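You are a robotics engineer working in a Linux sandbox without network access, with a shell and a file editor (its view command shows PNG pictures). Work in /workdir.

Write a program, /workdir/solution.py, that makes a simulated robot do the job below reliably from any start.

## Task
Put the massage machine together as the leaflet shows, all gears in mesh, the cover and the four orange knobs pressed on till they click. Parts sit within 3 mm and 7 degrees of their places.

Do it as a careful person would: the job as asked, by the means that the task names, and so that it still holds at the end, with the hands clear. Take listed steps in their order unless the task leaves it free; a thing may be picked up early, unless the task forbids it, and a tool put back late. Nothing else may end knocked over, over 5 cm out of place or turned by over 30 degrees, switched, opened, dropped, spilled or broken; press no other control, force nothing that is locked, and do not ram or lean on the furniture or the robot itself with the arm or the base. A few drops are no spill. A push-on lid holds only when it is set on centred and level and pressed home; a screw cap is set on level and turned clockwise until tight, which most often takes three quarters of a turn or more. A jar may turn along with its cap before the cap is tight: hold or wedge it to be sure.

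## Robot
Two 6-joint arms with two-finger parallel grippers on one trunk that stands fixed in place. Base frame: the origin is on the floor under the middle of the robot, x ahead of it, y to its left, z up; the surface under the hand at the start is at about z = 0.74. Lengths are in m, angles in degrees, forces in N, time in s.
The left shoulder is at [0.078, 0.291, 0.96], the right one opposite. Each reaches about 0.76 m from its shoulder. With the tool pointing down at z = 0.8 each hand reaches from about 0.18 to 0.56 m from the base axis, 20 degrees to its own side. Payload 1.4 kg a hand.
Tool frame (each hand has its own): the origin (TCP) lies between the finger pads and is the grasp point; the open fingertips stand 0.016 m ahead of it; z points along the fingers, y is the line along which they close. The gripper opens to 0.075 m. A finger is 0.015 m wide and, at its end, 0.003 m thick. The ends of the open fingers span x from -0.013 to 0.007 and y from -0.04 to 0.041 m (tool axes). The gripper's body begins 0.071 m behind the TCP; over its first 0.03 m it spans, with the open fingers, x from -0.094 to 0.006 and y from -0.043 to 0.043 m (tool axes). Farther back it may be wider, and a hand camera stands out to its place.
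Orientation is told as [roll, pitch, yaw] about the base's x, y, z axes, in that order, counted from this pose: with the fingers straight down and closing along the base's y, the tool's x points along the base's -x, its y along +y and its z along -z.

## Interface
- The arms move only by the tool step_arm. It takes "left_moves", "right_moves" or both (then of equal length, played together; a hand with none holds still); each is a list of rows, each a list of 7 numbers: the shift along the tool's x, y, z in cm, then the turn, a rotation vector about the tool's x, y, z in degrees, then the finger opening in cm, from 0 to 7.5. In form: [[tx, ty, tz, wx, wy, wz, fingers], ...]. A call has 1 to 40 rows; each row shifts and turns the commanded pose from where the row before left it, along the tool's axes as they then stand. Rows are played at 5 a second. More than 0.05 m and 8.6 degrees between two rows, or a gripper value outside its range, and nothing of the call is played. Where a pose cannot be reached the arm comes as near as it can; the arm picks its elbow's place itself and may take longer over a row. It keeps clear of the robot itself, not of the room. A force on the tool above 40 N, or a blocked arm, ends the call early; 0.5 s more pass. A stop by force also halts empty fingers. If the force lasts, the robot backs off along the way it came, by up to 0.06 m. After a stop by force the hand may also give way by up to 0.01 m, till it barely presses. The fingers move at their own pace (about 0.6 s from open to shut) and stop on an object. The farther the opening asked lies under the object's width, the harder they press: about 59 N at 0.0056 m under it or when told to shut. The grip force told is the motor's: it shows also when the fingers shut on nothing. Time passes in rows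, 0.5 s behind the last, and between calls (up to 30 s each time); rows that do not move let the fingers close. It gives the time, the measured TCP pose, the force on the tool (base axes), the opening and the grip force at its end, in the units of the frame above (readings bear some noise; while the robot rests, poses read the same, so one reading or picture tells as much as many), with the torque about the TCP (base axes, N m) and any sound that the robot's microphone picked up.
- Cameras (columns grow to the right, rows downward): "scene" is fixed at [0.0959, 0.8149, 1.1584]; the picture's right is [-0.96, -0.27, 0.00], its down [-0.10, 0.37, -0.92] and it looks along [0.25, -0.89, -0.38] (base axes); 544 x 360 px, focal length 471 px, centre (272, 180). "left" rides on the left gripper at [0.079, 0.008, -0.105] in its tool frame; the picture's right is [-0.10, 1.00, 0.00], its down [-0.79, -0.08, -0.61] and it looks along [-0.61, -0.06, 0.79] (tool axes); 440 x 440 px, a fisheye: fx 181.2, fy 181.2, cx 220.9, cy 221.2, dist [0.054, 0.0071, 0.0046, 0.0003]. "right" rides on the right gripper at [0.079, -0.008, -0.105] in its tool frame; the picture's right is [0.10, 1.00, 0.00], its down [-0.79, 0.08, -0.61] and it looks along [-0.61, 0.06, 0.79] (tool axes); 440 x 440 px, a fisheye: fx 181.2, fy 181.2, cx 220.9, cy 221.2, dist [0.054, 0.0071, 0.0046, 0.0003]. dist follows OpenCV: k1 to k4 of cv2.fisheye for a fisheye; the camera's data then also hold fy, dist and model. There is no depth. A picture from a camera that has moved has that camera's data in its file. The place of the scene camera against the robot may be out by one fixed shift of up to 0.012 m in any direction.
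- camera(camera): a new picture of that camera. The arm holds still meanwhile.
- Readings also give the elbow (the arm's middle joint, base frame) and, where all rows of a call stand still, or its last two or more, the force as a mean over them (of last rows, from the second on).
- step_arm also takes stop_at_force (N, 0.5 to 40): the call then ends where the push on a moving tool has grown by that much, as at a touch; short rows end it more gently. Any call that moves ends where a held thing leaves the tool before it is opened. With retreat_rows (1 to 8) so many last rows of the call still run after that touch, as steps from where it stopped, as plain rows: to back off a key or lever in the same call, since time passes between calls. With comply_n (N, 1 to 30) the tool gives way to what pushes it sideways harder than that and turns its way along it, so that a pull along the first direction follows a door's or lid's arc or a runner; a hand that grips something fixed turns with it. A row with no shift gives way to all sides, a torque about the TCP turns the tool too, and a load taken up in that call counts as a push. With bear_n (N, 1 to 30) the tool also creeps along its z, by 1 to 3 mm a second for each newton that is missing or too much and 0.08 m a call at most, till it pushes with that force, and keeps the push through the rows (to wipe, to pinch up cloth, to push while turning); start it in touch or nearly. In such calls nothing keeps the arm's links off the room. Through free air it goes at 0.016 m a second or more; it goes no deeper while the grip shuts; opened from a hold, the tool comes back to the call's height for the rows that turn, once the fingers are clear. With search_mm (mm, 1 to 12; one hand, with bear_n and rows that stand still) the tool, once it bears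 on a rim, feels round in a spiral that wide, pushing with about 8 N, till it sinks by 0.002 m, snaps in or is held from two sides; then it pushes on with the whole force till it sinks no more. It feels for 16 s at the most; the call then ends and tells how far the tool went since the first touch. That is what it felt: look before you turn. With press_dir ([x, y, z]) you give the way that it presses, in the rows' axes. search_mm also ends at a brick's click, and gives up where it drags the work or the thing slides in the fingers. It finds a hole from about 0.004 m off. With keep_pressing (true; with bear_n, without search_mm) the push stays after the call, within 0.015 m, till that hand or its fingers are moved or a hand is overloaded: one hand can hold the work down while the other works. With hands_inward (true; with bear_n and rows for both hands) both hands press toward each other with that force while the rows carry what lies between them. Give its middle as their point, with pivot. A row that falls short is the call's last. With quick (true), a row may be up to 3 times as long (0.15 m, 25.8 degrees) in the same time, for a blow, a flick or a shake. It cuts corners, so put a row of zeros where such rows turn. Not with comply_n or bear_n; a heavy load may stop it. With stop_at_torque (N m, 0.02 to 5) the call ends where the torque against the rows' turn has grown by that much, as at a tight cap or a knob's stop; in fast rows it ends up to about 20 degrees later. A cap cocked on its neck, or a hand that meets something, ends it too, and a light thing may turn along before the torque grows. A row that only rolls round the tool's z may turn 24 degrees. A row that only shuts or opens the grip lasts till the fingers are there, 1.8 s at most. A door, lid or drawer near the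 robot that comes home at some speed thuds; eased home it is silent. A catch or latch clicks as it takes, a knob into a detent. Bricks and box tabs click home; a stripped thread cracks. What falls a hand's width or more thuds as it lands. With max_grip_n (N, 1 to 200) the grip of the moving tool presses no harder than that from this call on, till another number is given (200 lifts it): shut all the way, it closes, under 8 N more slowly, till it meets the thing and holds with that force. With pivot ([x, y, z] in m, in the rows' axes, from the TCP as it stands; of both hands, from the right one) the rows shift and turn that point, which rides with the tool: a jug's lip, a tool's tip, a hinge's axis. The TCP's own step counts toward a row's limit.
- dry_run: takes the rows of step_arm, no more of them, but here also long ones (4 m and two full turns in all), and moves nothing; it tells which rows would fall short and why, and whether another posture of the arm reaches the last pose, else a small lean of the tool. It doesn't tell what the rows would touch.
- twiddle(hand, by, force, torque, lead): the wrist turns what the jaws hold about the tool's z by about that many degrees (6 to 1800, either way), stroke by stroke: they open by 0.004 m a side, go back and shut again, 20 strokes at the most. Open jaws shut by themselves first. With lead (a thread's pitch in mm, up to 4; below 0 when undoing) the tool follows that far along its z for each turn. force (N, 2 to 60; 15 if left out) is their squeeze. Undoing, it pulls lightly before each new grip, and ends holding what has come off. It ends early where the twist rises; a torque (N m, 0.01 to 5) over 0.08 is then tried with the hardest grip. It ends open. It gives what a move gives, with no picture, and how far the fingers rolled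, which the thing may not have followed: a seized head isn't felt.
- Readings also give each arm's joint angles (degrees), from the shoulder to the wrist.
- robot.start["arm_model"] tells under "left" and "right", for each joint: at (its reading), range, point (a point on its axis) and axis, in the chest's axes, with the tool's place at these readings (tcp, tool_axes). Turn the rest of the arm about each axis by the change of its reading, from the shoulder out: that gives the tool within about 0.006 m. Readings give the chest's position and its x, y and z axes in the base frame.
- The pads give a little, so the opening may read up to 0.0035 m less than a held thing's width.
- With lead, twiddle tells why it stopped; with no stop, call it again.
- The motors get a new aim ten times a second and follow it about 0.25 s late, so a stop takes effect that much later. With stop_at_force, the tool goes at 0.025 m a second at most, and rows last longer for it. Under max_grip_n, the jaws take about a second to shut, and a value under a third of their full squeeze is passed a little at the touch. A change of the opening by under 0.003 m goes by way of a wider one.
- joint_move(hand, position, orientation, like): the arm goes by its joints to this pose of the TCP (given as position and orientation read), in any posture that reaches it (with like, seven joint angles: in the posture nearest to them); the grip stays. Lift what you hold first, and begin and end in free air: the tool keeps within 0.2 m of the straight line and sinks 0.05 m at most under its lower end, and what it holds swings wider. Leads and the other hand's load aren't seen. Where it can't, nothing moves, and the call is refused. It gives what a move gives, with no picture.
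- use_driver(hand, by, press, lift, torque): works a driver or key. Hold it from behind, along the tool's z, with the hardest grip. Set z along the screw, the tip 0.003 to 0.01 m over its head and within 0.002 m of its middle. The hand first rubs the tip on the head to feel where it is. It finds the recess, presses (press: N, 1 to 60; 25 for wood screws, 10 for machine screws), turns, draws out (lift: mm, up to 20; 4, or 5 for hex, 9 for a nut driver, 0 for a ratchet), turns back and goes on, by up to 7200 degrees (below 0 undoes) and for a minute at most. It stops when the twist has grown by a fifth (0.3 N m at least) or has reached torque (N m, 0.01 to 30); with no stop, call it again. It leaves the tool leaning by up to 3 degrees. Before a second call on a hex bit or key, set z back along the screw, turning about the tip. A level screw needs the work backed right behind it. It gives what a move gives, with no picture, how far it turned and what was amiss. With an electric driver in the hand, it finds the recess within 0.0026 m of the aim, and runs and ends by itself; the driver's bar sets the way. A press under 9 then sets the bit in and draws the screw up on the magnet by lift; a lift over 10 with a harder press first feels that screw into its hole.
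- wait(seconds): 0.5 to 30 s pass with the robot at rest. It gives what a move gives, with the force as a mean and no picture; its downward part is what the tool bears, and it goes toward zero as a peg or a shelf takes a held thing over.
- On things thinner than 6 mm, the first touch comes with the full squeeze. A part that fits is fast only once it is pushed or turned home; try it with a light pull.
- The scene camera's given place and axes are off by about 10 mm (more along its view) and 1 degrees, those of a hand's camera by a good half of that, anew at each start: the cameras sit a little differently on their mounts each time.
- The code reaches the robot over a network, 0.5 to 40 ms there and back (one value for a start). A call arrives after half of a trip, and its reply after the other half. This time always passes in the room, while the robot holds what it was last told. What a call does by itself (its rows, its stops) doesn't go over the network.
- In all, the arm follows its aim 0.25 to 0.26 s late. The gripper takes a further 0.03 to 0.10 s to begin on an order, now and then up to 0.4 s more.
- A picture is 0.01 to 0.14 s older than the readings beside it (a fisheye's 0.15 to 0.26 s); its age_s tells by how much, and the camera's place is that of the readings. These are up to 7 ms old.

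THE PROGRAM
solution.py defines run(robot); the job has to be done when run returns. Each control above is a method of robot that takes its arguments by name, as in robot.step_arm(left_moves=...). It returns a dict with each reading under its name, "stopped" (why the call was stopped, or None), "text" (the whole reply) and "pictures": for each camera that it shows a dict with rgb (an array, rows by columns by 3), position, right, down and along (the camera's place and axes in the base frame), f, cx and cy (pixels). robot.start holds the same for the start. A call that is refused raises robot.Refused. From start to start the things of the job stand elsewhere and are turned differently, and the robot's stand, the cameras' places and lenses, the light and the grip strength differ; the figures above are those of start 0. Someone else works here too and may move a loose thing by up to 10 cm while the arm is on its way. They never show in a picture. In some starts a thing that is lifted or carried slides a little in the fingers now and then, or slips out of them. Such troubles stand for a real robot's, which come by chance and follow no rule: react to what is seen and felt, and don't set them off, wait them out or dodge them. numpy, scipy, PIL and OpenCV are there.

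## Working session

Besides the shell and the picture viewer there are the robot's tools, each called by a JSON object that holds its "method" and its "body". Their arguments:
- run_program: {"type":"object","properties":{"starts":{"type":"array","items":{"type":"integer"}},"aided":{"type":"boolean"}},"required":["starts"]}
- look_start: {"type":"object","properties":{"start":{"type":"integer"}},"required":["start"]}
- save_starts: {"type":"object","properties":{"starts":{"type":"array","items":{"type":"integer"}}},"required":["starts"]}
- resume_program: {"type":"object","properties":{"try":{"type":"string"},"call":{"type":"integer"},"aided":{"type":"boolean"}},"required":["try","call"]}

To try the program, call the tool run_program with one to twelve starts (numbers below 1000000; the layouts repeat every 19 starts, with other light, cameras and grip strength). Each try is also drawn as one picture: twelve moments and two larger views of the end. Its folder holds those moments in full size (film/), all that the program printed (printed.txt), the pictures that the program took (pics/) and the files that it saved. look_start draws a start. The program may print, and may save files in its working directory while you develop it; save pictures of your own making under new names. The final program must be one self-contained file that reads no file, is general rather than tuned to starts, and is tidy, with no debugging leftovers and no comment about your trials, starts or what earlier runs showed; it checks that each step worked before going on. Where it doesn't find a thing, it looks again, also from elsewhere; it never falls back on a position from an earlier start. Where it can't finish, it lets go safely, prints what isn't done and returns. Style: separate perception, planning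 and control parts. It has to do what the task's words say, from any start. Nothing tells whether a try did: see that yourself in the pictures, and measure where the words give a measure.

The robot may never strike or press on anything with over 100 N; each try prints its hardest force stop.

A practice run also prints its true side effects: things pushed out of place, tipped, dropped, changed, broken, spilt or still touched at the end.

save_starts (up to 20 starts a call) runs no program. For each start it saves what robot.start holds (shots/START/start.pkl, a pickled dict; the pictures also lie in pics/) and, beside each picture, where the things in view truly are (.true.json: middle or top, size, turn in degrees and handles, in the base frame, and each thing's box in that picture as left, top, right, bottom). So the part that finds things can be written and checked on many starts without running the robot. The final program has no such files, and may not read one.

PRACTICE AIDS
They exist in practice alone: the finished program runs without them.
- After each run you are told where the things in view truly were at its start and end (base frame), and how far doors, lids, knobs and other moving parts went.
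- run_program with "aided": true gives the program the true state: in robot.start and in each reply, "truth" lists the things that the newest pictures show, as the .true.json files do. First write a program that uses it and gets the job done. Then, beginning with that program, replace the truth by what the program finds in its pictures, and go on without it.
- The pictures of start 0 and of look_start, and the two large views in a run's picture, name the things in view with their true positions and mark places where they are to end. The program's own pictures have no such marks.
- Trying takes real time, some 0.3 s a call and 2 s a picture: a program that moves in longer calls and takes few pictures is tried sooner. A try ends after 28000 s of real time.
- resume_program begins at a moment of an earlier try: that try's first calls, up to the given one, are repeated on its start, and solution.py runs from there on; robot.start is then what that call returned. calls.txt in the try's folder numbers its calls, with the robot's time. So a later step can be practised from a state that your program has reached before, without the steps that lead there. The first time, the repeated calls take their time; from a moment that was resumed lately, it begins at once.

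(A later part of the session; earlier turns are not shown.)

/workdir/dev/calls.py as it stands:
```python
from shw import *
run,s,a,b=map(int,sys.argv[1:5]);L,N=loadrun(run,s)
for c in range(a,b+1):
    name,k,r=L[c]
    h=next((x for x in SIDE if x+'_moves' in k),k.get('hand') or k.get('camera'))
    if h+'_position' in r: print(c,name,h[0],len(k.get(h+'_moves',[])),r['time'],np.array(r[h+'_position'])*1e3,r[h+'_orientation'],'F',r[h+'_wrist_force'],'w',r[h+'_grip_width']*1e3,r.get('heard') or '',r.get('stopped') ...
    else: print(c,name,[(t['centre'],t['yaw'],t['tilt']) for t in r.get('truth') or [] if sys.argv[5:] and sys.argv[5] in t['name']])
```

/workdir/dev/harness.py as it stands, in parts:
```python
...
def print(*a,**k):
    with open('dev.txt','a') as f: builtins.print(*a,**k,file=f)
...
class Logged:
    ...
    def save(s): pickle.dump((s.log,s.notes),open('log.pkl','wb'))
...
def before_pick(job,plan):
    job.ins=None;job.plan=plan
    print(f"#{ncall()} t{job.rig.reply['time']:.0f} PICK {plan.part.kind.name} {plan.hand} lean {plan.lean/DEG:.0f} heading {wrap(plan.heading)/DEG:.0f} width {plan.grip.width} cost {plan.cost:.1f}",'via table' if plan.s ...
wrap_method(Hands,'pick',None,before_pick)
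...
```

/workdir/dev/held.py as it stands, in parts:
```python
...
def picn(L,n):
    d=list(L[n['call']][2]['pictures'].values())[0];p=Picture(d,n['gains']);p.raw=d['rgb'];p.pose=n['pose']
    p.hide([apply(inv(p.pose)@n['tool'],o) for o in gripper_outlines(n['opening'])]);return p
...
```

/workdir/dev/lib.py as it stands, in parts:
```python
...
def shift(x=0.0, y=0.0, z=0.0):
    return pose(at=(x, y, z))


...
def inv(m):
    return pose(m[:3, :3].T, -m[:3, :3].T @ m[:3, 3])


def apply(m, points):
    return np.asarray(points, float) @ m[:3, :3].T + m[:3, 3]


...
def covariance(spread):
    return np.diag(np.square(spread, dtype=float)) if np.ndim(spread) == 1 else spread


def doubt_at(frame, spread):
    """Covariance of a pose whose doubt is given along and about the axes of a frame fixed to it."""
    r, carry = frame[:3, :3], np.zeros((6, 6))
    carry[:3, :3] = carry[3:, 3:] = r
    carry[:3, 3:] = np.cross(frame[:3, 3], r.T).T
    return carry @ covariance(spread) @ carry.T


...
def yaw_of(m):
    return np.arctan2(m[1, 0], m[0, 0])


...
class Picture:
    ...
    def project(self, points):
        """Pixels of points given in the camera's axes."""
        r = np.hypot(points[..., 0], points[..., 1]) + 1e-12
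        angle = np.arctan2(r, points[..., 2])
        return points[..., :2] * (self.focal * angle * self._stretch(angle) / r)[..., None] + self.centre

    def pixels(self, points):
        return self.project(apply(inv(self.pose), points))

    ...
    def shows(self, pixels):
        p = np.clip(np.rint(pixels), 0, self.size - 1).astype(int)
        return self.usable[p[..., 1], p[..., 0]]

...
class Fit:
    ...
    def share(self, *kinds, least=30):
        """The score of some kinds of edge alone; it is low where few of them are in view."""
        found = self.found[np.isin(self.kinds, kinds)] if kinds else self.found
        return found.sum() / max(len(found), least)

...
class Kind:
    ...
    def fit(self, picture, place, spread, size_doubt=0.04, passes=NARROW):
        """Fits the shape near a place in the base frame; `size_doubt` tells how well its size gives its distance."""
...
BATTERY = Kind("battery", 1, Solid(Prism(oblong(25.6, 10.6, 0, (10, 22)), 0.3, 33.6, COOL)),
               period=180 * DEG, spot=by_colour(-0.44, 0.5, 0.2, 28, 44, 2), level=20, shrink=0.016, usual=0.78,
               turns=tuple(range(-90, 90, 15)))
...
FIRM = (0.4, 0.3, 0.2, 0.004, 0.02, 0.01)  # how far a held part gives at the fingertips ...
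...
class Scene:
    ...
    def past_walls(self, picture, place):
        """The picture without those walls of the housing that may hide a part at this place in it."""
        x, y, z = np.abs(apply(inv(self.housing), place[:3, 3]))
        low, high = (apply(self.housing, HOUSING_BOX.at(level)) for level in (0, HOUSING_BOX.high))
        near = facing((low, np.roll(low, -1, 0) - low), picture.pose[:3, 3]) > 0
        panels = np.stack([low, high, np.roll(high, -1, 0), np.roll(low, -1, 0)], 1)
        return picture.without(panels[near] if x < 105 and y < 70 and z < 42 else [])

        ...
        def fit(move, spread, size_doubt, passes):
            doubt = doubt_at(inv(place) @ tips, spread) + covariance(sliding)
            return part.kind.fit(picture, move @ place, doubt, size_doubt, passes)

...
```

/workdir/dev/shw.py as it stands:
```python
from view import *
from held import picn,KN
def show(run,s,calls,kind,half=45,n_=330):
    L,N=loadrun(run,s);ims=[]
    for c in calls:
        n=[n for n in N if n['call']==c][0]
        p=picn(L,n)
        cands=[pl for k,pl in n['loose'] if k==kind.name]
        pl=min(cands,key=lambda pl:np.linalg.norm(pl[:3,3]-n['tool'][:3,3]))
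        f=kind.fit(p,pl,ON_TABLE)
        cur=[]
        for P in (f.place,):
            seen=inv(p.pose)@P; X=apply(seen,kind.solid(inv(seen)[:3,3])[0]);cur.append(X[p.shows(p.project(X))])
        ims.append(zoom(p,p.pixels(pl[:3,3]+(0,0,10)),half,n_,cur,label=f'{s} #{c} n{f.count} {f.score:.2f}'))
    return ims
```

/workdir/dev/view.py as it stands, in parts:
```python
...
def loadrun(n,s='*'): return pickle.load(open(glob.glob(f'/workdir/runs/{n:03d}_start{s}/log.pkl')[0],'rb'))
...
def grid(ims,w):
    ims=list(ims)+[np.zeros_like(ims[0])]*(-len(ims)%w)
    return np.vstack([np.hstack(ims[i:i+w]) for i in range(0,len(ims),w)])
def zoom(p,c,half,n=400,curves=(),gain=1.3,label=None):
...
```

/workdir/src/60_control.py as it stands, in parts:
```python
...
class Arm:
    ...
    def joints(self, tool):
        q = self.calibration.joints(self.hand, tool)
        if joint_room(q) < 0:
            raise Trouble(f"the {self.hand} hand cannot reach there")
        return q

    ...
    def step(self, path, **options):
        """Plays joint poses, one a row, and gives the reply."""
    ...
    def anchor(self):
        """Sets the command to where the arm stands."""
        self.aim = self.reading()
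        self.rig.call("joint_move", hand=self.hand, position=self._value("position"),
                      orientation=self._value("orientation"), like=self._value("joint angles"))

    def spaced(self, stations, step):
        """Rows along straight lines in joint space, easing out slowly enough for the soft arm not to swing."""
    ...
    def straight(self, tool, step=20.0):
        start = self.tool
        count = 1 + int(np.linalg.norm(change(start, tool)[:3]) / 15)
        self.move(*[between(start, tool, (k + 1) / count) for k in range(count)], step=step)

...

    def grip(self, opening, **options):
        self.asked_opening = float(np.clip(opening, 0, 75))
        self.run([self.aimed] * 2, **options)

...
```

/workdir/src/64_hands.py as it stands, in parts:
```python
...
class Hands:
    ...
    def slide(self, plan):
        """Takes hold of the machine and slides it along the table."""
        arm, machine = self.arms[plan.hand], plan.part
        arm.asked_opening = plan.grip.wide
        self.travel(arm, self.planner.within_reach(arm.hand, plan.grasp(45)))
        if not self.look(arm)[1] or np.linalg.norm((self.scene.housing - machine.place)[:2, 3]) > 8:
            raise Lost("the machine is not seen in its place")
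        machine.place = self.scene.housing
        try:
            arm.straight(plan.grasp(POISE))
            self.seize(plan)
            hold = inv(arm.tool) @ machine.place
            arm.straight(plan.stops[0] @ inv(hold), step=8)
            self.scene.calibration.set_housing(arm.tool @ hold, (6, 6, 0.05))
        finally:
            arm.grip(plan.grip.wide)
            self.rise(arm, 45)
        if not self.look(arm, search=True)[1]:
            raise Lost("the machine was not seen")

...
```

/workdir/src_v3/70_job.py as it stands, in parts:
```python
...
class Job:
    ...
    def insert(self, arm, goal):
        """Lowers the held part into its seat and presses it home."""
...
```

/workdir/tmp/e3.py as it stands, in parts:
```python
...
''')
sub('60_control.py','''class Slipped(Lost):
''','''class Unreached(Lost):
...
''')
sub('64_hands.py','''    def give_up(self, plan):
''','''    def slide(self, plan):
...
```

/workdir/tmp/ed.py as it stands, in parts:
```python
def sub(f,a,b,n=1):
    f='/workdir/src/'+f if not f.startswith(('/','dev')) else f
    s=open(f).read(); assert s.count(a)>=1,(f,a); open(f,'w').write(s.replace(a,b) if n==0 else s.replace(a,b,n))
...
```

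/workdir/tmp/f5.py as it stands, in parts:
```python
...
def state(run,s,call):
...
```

```bash
cd /workdir && for s in 147 0 1 2 4 8 10 11 13 15; do echo "== $s"; grep -h -A7 "PICK housing" runs/038_start$s/dev.txt | grep "PICK h\|SLIDE\|slid\|at grasp" | cut -c1-120 | paste - - - - | sed 's/width.*cost/cost/; s/via table//; s/  */ /g' | cut -c1-250; grep -h "Trying\|Stopped\|no forced\|Trace" runs/038_start$s/dev.txt | cut -c1-200; done
```

```text
== 147
== 0
#29 t46 PICK housing right lean 0 heading 0 cost 1.3 	SLIDE by [34.8 9.3] at (108.75, 0) from [354. 43.4] -89.9	 #33 at grasp [0.3 1.1] z 0.5	 #38 slid: off stop [ 9.5 -20.4 0. 0. 0. 3.4]
#189 t304 PICK housing right lean 0 heading 3 cost 1.3 	SLIDE by [ -5. -35.3] at (108.75, 0) from [368.3 43.9] -86.6	 #193 at grasp [-0.7 -0.6] z 0.4	 #198 slid: off stop [-9.7 6.4 0. 0. 0. -1.7]
#361 t545 PICK housing right lean 0 heading -2 cost 4.6 	SLIDE by [-25.5 -10.2] at (0, 38) from [370.2 18.9] -91.8	 #365 at grasp [-0.4 0.2] z 0.9	 #370 slid: off stop [-11.9 23.1 0. 0. 0. -0.9]
== 1
#29 t45 PICK housing right lean 10 heading 1 cost 1.6 	SLIDE by [ 9.3 -34.8] at (108.75, 0) from [453.3 20.8] -89.3	 #33 at grasp [-1.2 1.2] z 1.6	 #38 slid: off stop [-7. -1.1 0. 0. 0. 0.8]
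#194 t320 PICK housing left lean 0 heading 2 cost 2.0 	SLIDE by [10.3 35. ] at (-108.75, 0) from [461.5 -6.6] -88.4	 #198 at grasp [-0.4 0. ] z 1.0	 #203 slid: off stop [13.8 -5.8 0. 0. 0. -0.3]
#347 t552 PICK housing left lean 20 heading 0 cost 5.2 	SLIDE by [12.5 32.2] at (0, 38) from [466.3 14. ] -89.7	 #351 at grasp [-0.4 0.8] z 0.4	 #356 slid: off stop [ 28.2 -12.4 0. 0. 0. -0.6]
#357 t567 PICK housing left lean 30 heading 0 cost 4.7 	SLIDE by [-48.1 -6.4] at (0, 38) from [466.7 17.9] -89.9	 #362 at grasp [1.2 0.5] z -1.4	 #367 slid: off stop [-3.2 23.9 0. 0. 0. 1.2]
== 2
#29 t46 PICK housing right lean 0 heading 90 cost 1.3 	SLIDE by [ 25.5 -25.5] at (0, -73.75) from [459.9 -47.5] -89.9	 #33 at grasp [-0.3 -0.6] z 1.6	 #38 slid: off stop [-7.9 -9. 0. 0. 0. 1. ]
#236 t447 PICK housing left lean 10 heading 1 cost 0.9 	SLIDE by [-42.1 -8.2] at (-108.75, 0) from [476.5 -64.8] -89.0	 #241 at grasp [-0.6 0.3] z 1.1	 #246 slid: off stop [-8. 29.7 0. 0. 0. 3.8]
#411 t741 PICK housing right lean 30 heading 4 cost 4.7 	SLIDE by [30.2 7.8] at (0, 38) from [464.4 -64.6] -86.1	 #415 at grasp [-0.6 -0.5] z 0.6	 #420 slid: off stop [ 8.1 -30.5 0. 0. 0. 3.6]
== 4
#30 t76 PICK housing left lean 0 heading 1 cost 1.3 	SLIDE by [ 25.5 -25.5] at (-108.75, 0) from [414.5 41.2] -89.3	 #34 at grasp [0.6 0.7] z -0.6	 #39 slid: off stop [ -8.1 -11. 0. 0. 0. -1.4]
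#190 t310 PICK housing left lean 0 heading -1 cost 2.0 	SLIDE by [-32.9 9.9] at (-108.75, 0) from [428.9 23.7] -90.7	 #195 at grasp [-1.3 -0.5] z 0.2	 #200 slid: off stop [ 5.5 30.6 0. 0. 0. 1.9]
#349 t526 PICK housing left lean 10 heading 3 cost 6.3 	SLIDE by [-30.3 4.9] at (0, 38) from [426.4 28.6] -87.2	 #353 at grasp [0.1 0.5] z -0.5	 #358 slid: off stop [ 8.4 26.1 0. 0. 0. -0.3]
== 8
#29 t44 PICK housing right lean 0 heading -1 cost 1.3 	SLIDE by [34.8 -9.3] at (108.75, 0) from [314.8 -65.2] -90.8	 #33 at grasp [-1. 1.] z 0.2	 #38 slid: off stop [ -1.2 -23. 0. 0. 0. 2.2]
#194 t294 PICK housing right lean 0 heading 91 cost 1.3 	SLIDE by [13.7 32.4] at (0, 73.75) from [326.5 -72.1] -88.7	 #198 at grasp [ 0.1 -0.1] z 1.3	 #203 slid: off stop [ 20.9 -10.5 0. 0. 0. 0.5]
#362 t534 PICK housing right lean 0 heading -0 cost 6.0 	SLIDE by [ 10.3 -30.5] at (0, 38) from [330. -60.1] -90.3	 #366 at grasp [-0.4 0.7] z 0.0	 #371 slid: off stop [-16.9 -3.5 0. 0. 0. -1.1]
== 10
#30 t76 PICK housing left lean 0 heading 0 cost 1.3 
SLIDE by [-23.7 -34.1] at (108.75, 0) from [418.3 -11.3] -92.7	 #191 at grasp [0.1 0.3] z 0.1	 #196 slid: off stop [-9.6 10.3 0. 0. 0. -1.9]	#350 t507 PICK housing right lean 10 heading -2 cost 4.3 
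SLIDE by [-19.6 17.1] at (0, 38) from [405.1 -35.4] -91.8	 #354 at grasp [ 0.7 -0.4] z -0.2	 #359 slid: off stop [14.9 19.1 0. 0. 0. -1.6]	
Trying again, because the left hand was stopped: out of reach.
== 11
#29 t45 PICK housing right lean 0 heading -1 cost 2.0 	SLIDE by [34.8 -9.3] at (108.75, 0) from [447.4 -51.7] -90.7	 #34 at grasp [-0. -1.] z 0.2	 #39 slid: off stop [ -0.7 -18.9 0. 0. 0. 2.6]
#203 t325 PICK housing right lean 0 heading 2 cost 2.0 	SLIDE by [18.9 16.5] at (108.75, 0) from [463.2 -58.9] -88.3	 #209 at grasp [-1.8 0. ] z 1.8	 #214 slid: off stop [ 15.6 -16.2 0. 0. 0. 2.9]
#381 t610 PICK housing right lean 10 heading 2 cost 6.3 	SLIDE by [-26.4 -12.2] at (0, -38) from [466.2 -58. ] -87.8	 #385 at grasp [-0.2 0.1] z -0.3	 #390 slid: off stop [-8.6 19.6 0. 0. 0. 1.7]
Trying again, because the right hand cannot reach there.
== 13
#29 t45 PICK housing right lean 0 heading 90 cost 1.3 	SLIDE by [34.8 9.3] at (0, -73.75) from [367. -7.6] -90.2	 #34 at grasp [-1.8 -0.1] z 0.1	 #39 slid: off stop [ 4.9 -9.5 0. 0. 0. -0.5]
#180 t275 PICK housing right lean 0 heading -1 cost 1.3 	SLIDE by [-43.9 3.2] at (108.75, 0) from [392.4 -3.2] -90.6	 #184 at grasp [ 0.1 -0.3] z -0.8	 #189 slid: off stop [ 1.5 25.4 0. 0. 0. -3.2]
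#340 t490 PICK housing left lean 10 heading -3 cost 4.3 	SLIDE by [ 1.8 28.7] at (0, 38) from [374.5 -1.6] -93.4	 #344 at grasp [ 1.4 -0.2] z -0.3	 #349 slid: off stop [22.7 6.8 0. 0. 0. 1.4]
== 15
#29 t46 PICK housing right lean 0 heading -1 cost 2.0 	SLIDE by [-25.5 25.5] at (108.75, 0) from [455.4 -69.1] -90.7	 #34 at grasp [ 1.4 -0.1] z 0.3	 #39 slid: off stop [ 7.3 9. 0. 0. 0. -1.1]
#276 t410 PICK housing right lean 0 heading -2 cost 2.0 	SLIDE by [ 24.3 -36.2] at (108.75, 0) from [438.7 -51.3] -91.8	 #280 at grasp [-0.1 -0.2] z 0.1	 #285 slid: off stop [ -9. -11.1 0. 0. 0. 2.7]
#453 t695 PICK housing right lean 20 heading 2 cost 5.2 	SLIDE by [-4.8 27.4] at (0, -38) from [452.5 -78. ] -88.4	 #457 at grasp [-0.8 1.4] z 0.2	 #462 slid: off stop [21.5 -2.2 0. 0. 0. -1.8]
Trying again, because the battery does not go in.
```

```bash
cd /workdir/dev && export OMP_NUM_THREADS=1 OPENBLAS_NUM_THREADS=1; python calls.py 38 1 350 356 | cut -c1-150; python calls.py 38 0 33 37 | cut -c1-150; sed -n 3,12p ../runs/038_start10/dev.txt | cut -c1-330; python calls.py 38 10 29 36 | cut -c1-150; grep -B8 -A3 "Trying" ../runs/038_start11/dev.txt | cut -c1-200; grep -B62 -A22 "Trying" ../runs/038_start15/dev.txt | grep -v "look est\|trim\|PRESS" | cut -c1-150
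```

```text
350 step_arm l 7 558.6 [503.3   1.7 840.7] [-3.5, -23.8, 3.1] F [-0.2, 0.4, 1.4] w 41.300000000000004  
351 step_arm l 6 560.3 [501.9   2.2 822.2] [-3.1, -23.3, 2.9] F [1.1, -1.0, 1.8] w 41.300000000000004  
352 step_arm l 2 561.5 [501.5   1.3 819.3] [-3.2, -23.0, 2.8] F [-4.6, 4.5, 0.9] w 21.5  
353 step_arm l 10 564.0 [503.9  11.1 823.9] [-5.9, -22.3, 2.4] F [3.0, -11.1, -0.9] w 21.5  
354 step_arm l 2 565.1 [509.1  19.4 824.1] [-6.3, -22.1, 3.4] F [2.5, -7.4, -1.5] w 40.9  
355 step_arm l 9 567.4 [507.9  17.8 868.1] [-6.5, -21.8, 3.3] F [-0.1, -0.4, -2.4] w 40.599999999999994  
356 camera []
33 step_arm r 4 77.0 [358.9 -56.8 796.7] [2.8, -2.5, 3.1] F [-0.3, -0.3, 1.6] w 22.4  
34 step_arm r 2 78.1 [359.  -56.9 796.5] [2.8, -2.6, 3.0] F [0.5, 0.9, 3.4] w 2.8  
35 step_arm r 8 80.3 [381.7 -56.7 797.8] [1.3, -0.2, 5.6] F [-7.9, -4.2, 0.7] w 2.8  
36 step_arm r 2 81.4 [385.8 -53.4 797.6] [1.9, -1.1, 4.4] F [-7.0, -3.6, 0.8] w 22.700000000000003  
37 step_arm r 6 83.2 [385.7 -52.8 840.9] [1.9, -1.0, 4.6] F [1.3, 0.4, -3.0] w 22.700000000000003  
#30 t76 PICK housing left lean 0 heading 0 width 2.5 cost 1.3 via table
SLIDE by [34.8 -9.3] at (-108.75, 0) from [404.  -10.6] -89.9
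  #33 trim [-0.7  1.4 -2.3] -> [-0.7  1.4 -2.3] [-0.5  0.5  0.2] n 0
  #34 trim [-1.   0.9 -0.9] -> [-1.   0.9 -0.9] [-0.2  0.3 -0. ] n 0
  #34 at grasp [0.9 0.8] z -0.9
  #37 t87.6 step_arm {} {'left hand out of reach, approached as far as the arm can': "row 1 (row 1: the arm can't take that pose from this posture; short by 0.0 m and 3.0 degrees)"}
Trying again, because the left hand was stopped: out of reach.
  #42 loose True [ 535.8 -241.7] -22 true-est None
#42 t97 PICK battery right lean 0 heading 68 width 52 cost 0.3 
  #44 loose True [ 535.4 -241.9] -22 true-est None
29 step_arm r 19 75.6 [ 276.1 -427.9  948.8] [-2.8, -1.6, 2.3] F [3.6, -1.6, 1.2] w 75.0  
30 dry_run []
31 step_arm l 15 79.2 [408.   99.2 841.5] [0.8, 0.2, -1.7] F [-1.2, 1.6, 0.1] w 22.9  
32 camera []
33 step_arm l 6 81.0 [409.7  97.7 807.9] [0.9, 0.4, -1.7] F [-0.3, 0.4, 0.5] w 22.9  
34 step_arm l 3 82.2 [409.2  97.  794.2] [0.6, 0.2, -1.5] F [-3.8, 3.3, 1.4] w 22.9  
35 step_arm l 2 83.3 [409.5  95.8 793.2] [0.2, 0.1, -1.5] F [1.6, -0.4, 2.7] w 2.7  
36 step_arm l 10 85.8 [431.9  95.6 796.1] [1.4, 2.9, -3.4] F [-9.0, 2.8, 0.7] w 2.7  
#29 t45 PICK housing right lean 0 heading -1 width 2.5 cost 2.0 via table
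SLIDE by [34.8 -9.3] at (108.75, 0) from [447.4 -51.7] -90.7
  #33 trim [-3.2 -0.2 -2. ] -> [-0.6 -1.8 -5.8] [ 0.3 -0.  -0. ] n 1
  #34 trim [ 0.  -1.   0.2] -> [ 0.  -1.   0.2] [ 0.1 -0.   0. ] n 0
  #34 at grasp [-0. -1.] z 0.2
  #39 slid: off stop [ -0.7 -18.9   0.    0.    0.    2.6]
  #42 loose True [ 716.3 -340.9] -44 true-est None
#42 t104 PICK battery right lean 50 heading -44 width 22 cost 8.0 via table
Trying again, because the right hand cannot reach there.
  #47 loose True [ 714.6 -341.6] -43 true-est None
#47 t124 PICK battery right lean 50 heading -24 width 22 cost 9.3 via table
  #49 loose True [ 716.4 -342.8] -44 true-est None
  votes [  2.5 -10.5 -17.9 -19.  -14.6  -4.8]
  votes [  2.4 -14.4 -29.3 -33.3 -21.5 -10.9]
  votes [  8.4 -20.8 -42.2 -47.2 -35.2 -12.2]
stock [('bat', 570, -241), ('mot', 586, -54), ('idl', 645, -228), ('idl', 516, 108), ('dri', 587, -152), ('dri', 635, 235), ('cov', 406, -327), ('dis'
#29 t46 PICK housing right lean 0 heading -1 width 2.5 cost 2.0 via table
SLIDE by [-25.5  25.5] at (108.75, 0) from [455.4 -69.1] -90.7
  #34 at grasp [ 1.4 -0.1] z 0.3
  #39 slid: off stop [ 7.3  9.   0.   0.   0.  -1.1]
  #42 loose True [ 571.4 -241.7] 20 true-est None
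#42 t91 PICK battery right lean 0 heading 111 width 52 cost 0.5 
  #44 loose True [ 572.1 -242.5] 21 true-est None
  #48 at grasp [-0.8  1.4] z -1.6
  #50 gripped True w51.2 [ 0.2  0.7 30.7]
  #53 held(not seen) est [ 1.8 -3.5 48.9 -0.7 -0.3 -0.1] true None F [-5.1 -3.   0.4] w51.0
  #56 held est [ 3.3 -4.9 28.8 -1.2 -0.4  0.4] true None F [1.8 0.4 8.1] w51.0
  #61 bear6 est [ 2.6 -5.2 30.  -1.2 -0.3  0.2] true  F [2.3 0.3 0.8] w51.0
  #63 bear6w est [ 1.9 -4.6 29.8 -0.9 -0.  -0.2] true  F [1.  0.8 0.6] w51.0
  #64 home? battery [-0.3  0.2  3.6  0.3 -0.2 -0.3] true None
  #68 held est [-2.2  3.2 29.6  1.   0.3  0.2] true None F [-5.1 -3.3  7.5] w51.0
  #73 bear6 est [-2.2  3.3 31.   0.6  0.3  0.2] true  F [-0.7 -0.3  0.8] w51.0
  #75 bear6w est [-2.4  3.2 30.4  0.7  0.4 -0.1] true  F [-1.6 -0.9  0.2] w51.0
  #76 home? battery [-0.9  0.5 15.6  0.2 -0.3 -0.9] true None
  #80 held est [-0.8 -0.  18.5  0.2  0.2  0. ] true None F [-3.1 -3.1  3.3] w51.0
  #85 bear6 est [-1.3 -0.1 18.4  0.3  0.2  0. ] true  F [0.8 0.7 0.2] w51.0
  #87 bear6w est [-1.6  0.1 18.8  0.4  0.3 -0.1] true  F [ 3.6  1.1 -0.2] w51.0
  #88 home? battery [ 0.2  0.2  1.1  0.6  0.1 -0.4] true None
  #92 held est [-0.3  0.4 18.8  0.   0.2  0.4] true None F [-3.3 -0.6  4.9] w51.0
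  #97 bear6 est [-0.8  0.3 19.2 -0.3  0.2 -0.2] true  F [ 1.2  0.8 -0.1] w51.0
  #99 bear6w est [-1.2  0.3 19.2 -0.2  0.4 -0.2] true  F [-0.4  0.1  0.6] w51.0
  #100 home? battery [-0.   0.2  1.   0.4  0.  -0.9] true None
  #104 held(not seen) est [-0.4 -0.1 18.9  0.4  0.5 -0.1] true None F [6.7 3.  0. ] w51.0
  #109 bear6 est [-1.  -0.8 18.4  0.7  0.6  0.4] true  F [4.2 3.  1.1] w51.0
  #111 bear6w est [-0.9 -0.8 18.2  0.7  0.5  0.2] true  F [-0.8 -1.   0.9] w51.0
  #112 home? battery [ 0.2  0.1  0.4  0.6  0.  -0.6] true None
  #116 held est [-0.4  0.2 19.5 -0.3  0.   0.1] true None F [1.  1.9 6.3] w51.0
  #121 bear6 est [-0.6 -0.1 20.  -0.7  0.2  0.2] true  F [ 0.2 -0.3  0.4] w51.0
  #123 bear6w est [-1.1 -0.5 19.8 -0.9  0.3  0.1] true  F [ 1.1  0.3 -0.3] w51.0
  #124 home? battery [-0.3  0.1  1.1  0.2 -0.1 -0.3] true None
Trying again, because the battery does not go in.
  #128 look(no machine) est [185.3 177.   12.6  -0.5   0.7 112.2] true None F [6.2 1.6 3.9] w51.0
  #128 held(not seen) est [185.3 177.   12.6  -0.5   0.7 112.2] true None F [6.2 1.6 3.9] w51.0
  #131 bear3 est [186.1 178.   12.9  -0.6   0.7 112.1] true  F [0.9 0.4 0.4] w51.0
  #136 loose True [ 569.9 -240. ] 20 true-est None
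#136 t225 PICK battery right lean 10 heading -70 width 52 cost 0.9 
  #138 loose True [ 569.4 -239.6] 19 true-est None
  #139 at grasp [ 0.5 -1.6] z -3.4
  #141 gripped True w51.2 [ 1.1  0.2 26.4]
  #144 held est [ 0.5  1.8 50.9  0.4  0.1 -0.5] true None F [0.6 1.1 0.9] w51.2
  #147 held est [ 1.8 -0.7 14.7  0.9  0.2  0.2] true None F [3.7 2.9 0. ] w51.2
  #152 bear6 est [-0.1  0.6  3.1  0.8 -0.2 -0.3] true  F [-1.3 -1.7 -0.1] w51.2
  #154 bear6w est [-0.9  0.5  2.7  0.8 -0.4 -0.2] true  F [-0.8 -0.6 -0.3] w51.2
  #155 home? battery [ 0.   0.2  3.2 -0.3 -0.  -0.3] true None
DONE battery [-0.2 -0.   0.4 -0.  -0.1  0.2] true None
  #161 loose True [584.6 -53.7] -11 true-est None
#161 t258 PICK motor right lean 30 heading 33 width 14 cost 2.7 
```

```bash
cd /workdir/tmp && cat > e4.py <<'P'
from ed import *
sub('60_control.py','''    def grip(self, opening, **options):
''','''    def drag(self, tool):
        """Draws a held thing along the table, aiming the farther ahead the more the soft arm stays behind."""
        aim = tool
        for _ in range(4):
            stopped = self.step(self.spaced([self.joints(aim)], 8)[:40])["stopped"]
            behind = (tool - self.tool)[:2, 3]
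            if stopped or np.linalg.norm(behind) < 7:
                return
            aim = shift(*0.8 * behind) @ aim

    def grip(self, opening, **options):
''')
sub('64_hands.py','''            arm.straight(plan.stops[0] @ inv(hold), step=8)
''','''            arm.drag(plan.stops[0] @ inv(hold))
''')
sub('64_hands.py','''        finally:
            arm.grip(plan.grip.wide)
''','''        finally:
            arm.anchor()
            arm.grip(plan.grip.wide)
''')
P
python e4.py; cd ..; cat dev/slidestat.py; cat dev/held.py | head -30
```

```text
import sys,re;sys.path.insert(0,'/workdir/dev')
from shw import *
def one(d):
    run,s=int(d.split('/')[-1][:3]),int(d.split('start')[1]);L,N=loadrun(run,s);out=[]
    txt=open(d+'/dev.txt').read()
    for m in re.finditer(r'#(\d+) look(?:\(no machine\))? est \[([^\]]*)\] true \[([^\]]*)\].*\n(?:  votes.*\n)?  #\1 held',txt):
        c=int(m[1]);dz=float(m[3].split()[2])-float(m[2].split()[2])
        n=[n for n in N if n['call']==c][0];k=KN[n['load'][0]];p=picn(L,n)
        sc=Scene();h=n['housing'];sc.calibration.state[72:]=h[0,3],h[1,3],yaw_of(h)
        here=n['tool']@n['load'][1];p=sc.past_walls(p,here);r=[]
        for slid in (0,5,10):
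            f=k.fit(p,shift(z=-slid)@here,doubt_at(inv(n['load'][1])@shift(z=14),FIRM)+covariance((0,0,3,0,0,0)))
            r.append((f.share(least=25),f.count,(f.place-here)[2,3]))
        out.append((run,s,c,k.name,dz,np.array(r)))
    return out
if __name__=='__main__':
    from multiprocessing import Pool
    D=sorted(g for r in sys.argv[1:] for g in glob.glob(f'/workdir/runs/{int(r):03d}_start*'))
    with Pool(2) as pool: R=sum(pool.map(one,D,1),[])
    pickle.dump(R,open('/workdir/tmp/slides.pkl','wb'))
    print(len(R))
    for run,s,c,k,dz,r in R:
        other=[x for x in r[1:] if abs(x[2]-r[0,2])>2.5]
        o=max(other,key=lambda x:x[0]) if other else (0,0,0)
        if abs(dz)>3 or o[0]>r[0,0]-0.03 or abs(r[0,2])>2.5: print(run,s,c,k,'true %.1f'%dz,'| stay %.2f n%d %.1f'%tuple(r[0]),'| other %.2f n%d %.1f'%tuple(o))
from view import *
import lib
KN={k.name:k for k in KINDS[::-1]};KN["fallen"]=FALLEN
WORD={'battery':'battery','motor':'motor','idler':'idler','drive gear':'drive','cover':'cover','disc':'disc','knob':'knob'}
def picn(L,n):
    d=list(L[n['call']][2]['pictures'].values())[0];p=Picture(d,n['gains']);p.raw=d['rgb'];p.pose=n['pose']
    p.hide([apply(inv(p.pose)@n['tool'],o) for o in gripper_outlines(n['opening'])]);return p
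def true_in_housing(r,name,near):
    T=r.get('truth') or [];H=[t for t in T if 'housing' in t['name']]
    if not H: return None
    H=flat(H[0]['centre'][0]*1e3,H[0]['centre'][1]*1e3,H[0]['yaw']*DEG)
    C=[apply(inv(H),np.array(t['centre'])*1e3)-(0,0,t['size'][2]*500) for t in T if WORD[name] in t['name']]
    C=[c for c in C if np.linalg.norm(c-near)<10]
    return C[0] if C else None
def held_cases(runs):
    for f in runs:
        L,N=pickle.load(open(f+'/log.pkl','rb'))
        for n in N:
            if n['kind']=='look' and n['load'] and n['seen']:
                name,place=n['load'];m=inv(n['housing'])@n['tool']@place
                t=true_in_housing(L[n['call']][2],name,m[:3,3])
                if t is not None:
                    m=m.copy();m[:3,3]=t;p=picn(L,n);yield f,n,name,p,inv(p.pose)@n['housing']@m
```

```bash
cd /workdir && export OMP_NUM_THREADS=1 OPENBLAS_NUM_THREADS=1; cat > tmp/s8.py <<'P'
import sys;sys.path.insert(0,'/workdir/dev')
from shw import *
L,N=loadrun(38,15);ims=[]
for c in (50,53,56,68,80,128):
    n=[n for n in N if n['call']==c][0];k=BATTERY;p=picn(L,n)
    sc=Scene();h=n['housing'];sc.calibration.state[72:]=h[0,3],h[1,3],yaw_of(h)
    here=n['tool']@n['load'][1];q=sc.past_walls(p,here);r=[]
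    for slid in (0,5,10,15,20):
        f=k.fit(q,shift(z=-slid)@here,doubt_at(inv(n['load'][1])@shift(z=14),FIRM)+covariance((0,0,3,0,0,0)))
        r.append('%.2f/%d/%.0f'%(f.share(least=25),f.count,(f.place-here)[2,3]))
    print(c,r)
    seen=inv(p.pose)@here;X=apply(seen,k.solid(inv(seen)[:3,3])[0])
    ims.append(zoom(p,p.pixels(here[:3,3]+(0,0,15)),75,400,[X[p.shows(p.project(X))]],label=c))
save(grid(ims,3))
P
python tmp/s8.py
```

```text
50 ['0.75/62/0', '0.75/62/0', '0.22/69/-10', '0.24/78/-19', '0.31/77/-21']
53 ['0.27/63/0', '0.44/66/-5', '0.41/67/-7', '0.69/75/-16', '0.66/75/-17']
56 ['0.38/62/2', '0.42/64/-4', '0.30/70/-9', '0.75/76/-16', '0.75/76/-16']
68 ['0.43/62/1', '0.38/64/-5', '0.28/69/-9', '0.84/75/-17', '0.84/75/-18']
80 ['0.42/62/-0', '0.32/64/-6', '0.52/68/-10', '0.73/76/-17', '0.73/75/-18']
128 ['0.31/62/1', '0.26/64/-6', '0.44/67/-9', '0.77/74/-19', '0.77/74/-19']
```

View /workdir/tmp/a.png

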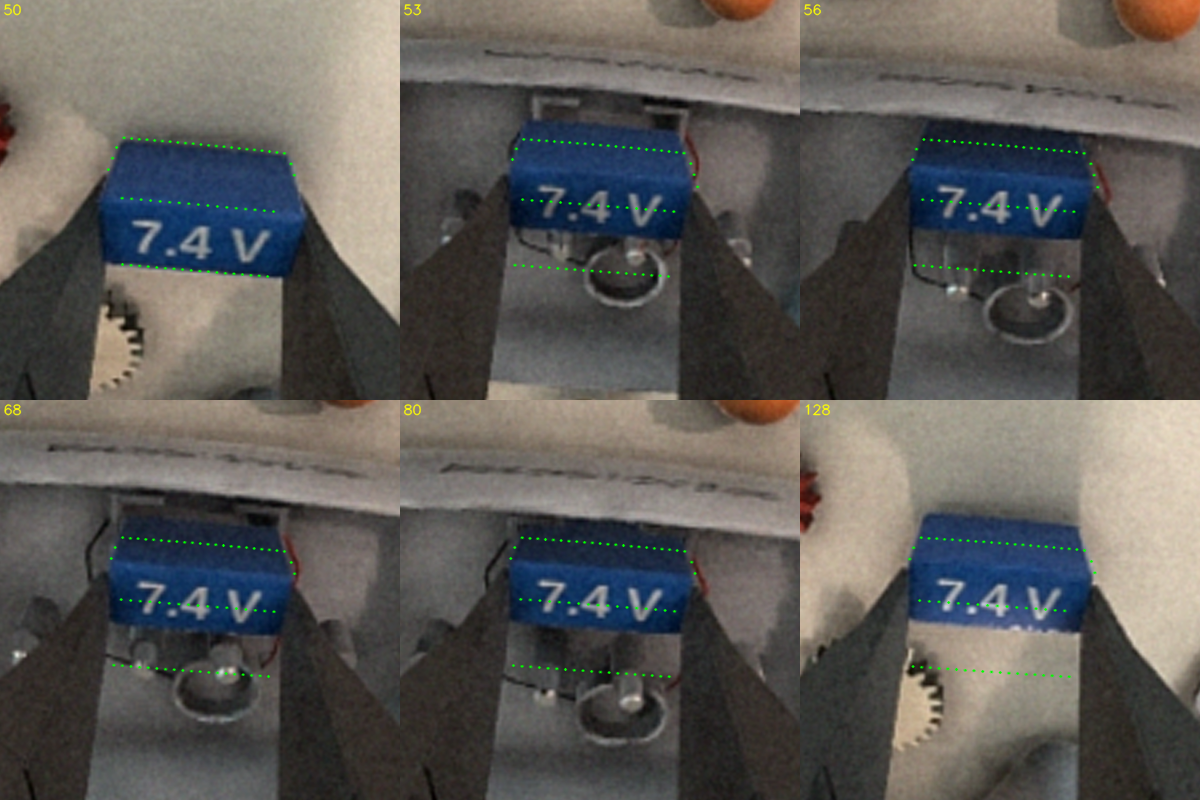

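```bash
cd /workdir; ls; wc -l src/*.py
```

```text
build.sh
dev
pics
runs
shots
solution.py
solution_v7_clean.py
solution_v8_clean.py
src
src_v1
src_v2
src_v3
src_v4
src_v5
src_v6
src_v7
src_v8
start0
tmp
    10 src/00_head.py
   153 src/10_geometry.py
   216 src/20_edges.py
   130 src/25_solids.py
   119 src/30_shapes.py
   291 src/35_finding.py
   111 src/40_calibration.py
   294 src/45_scene.py
   367 src/50_planning.py
   228 src/60_control.py
   184 src/64_hands.py
   165 src/67_insertion.py
   140 src/70_job.py
  2408 total
```

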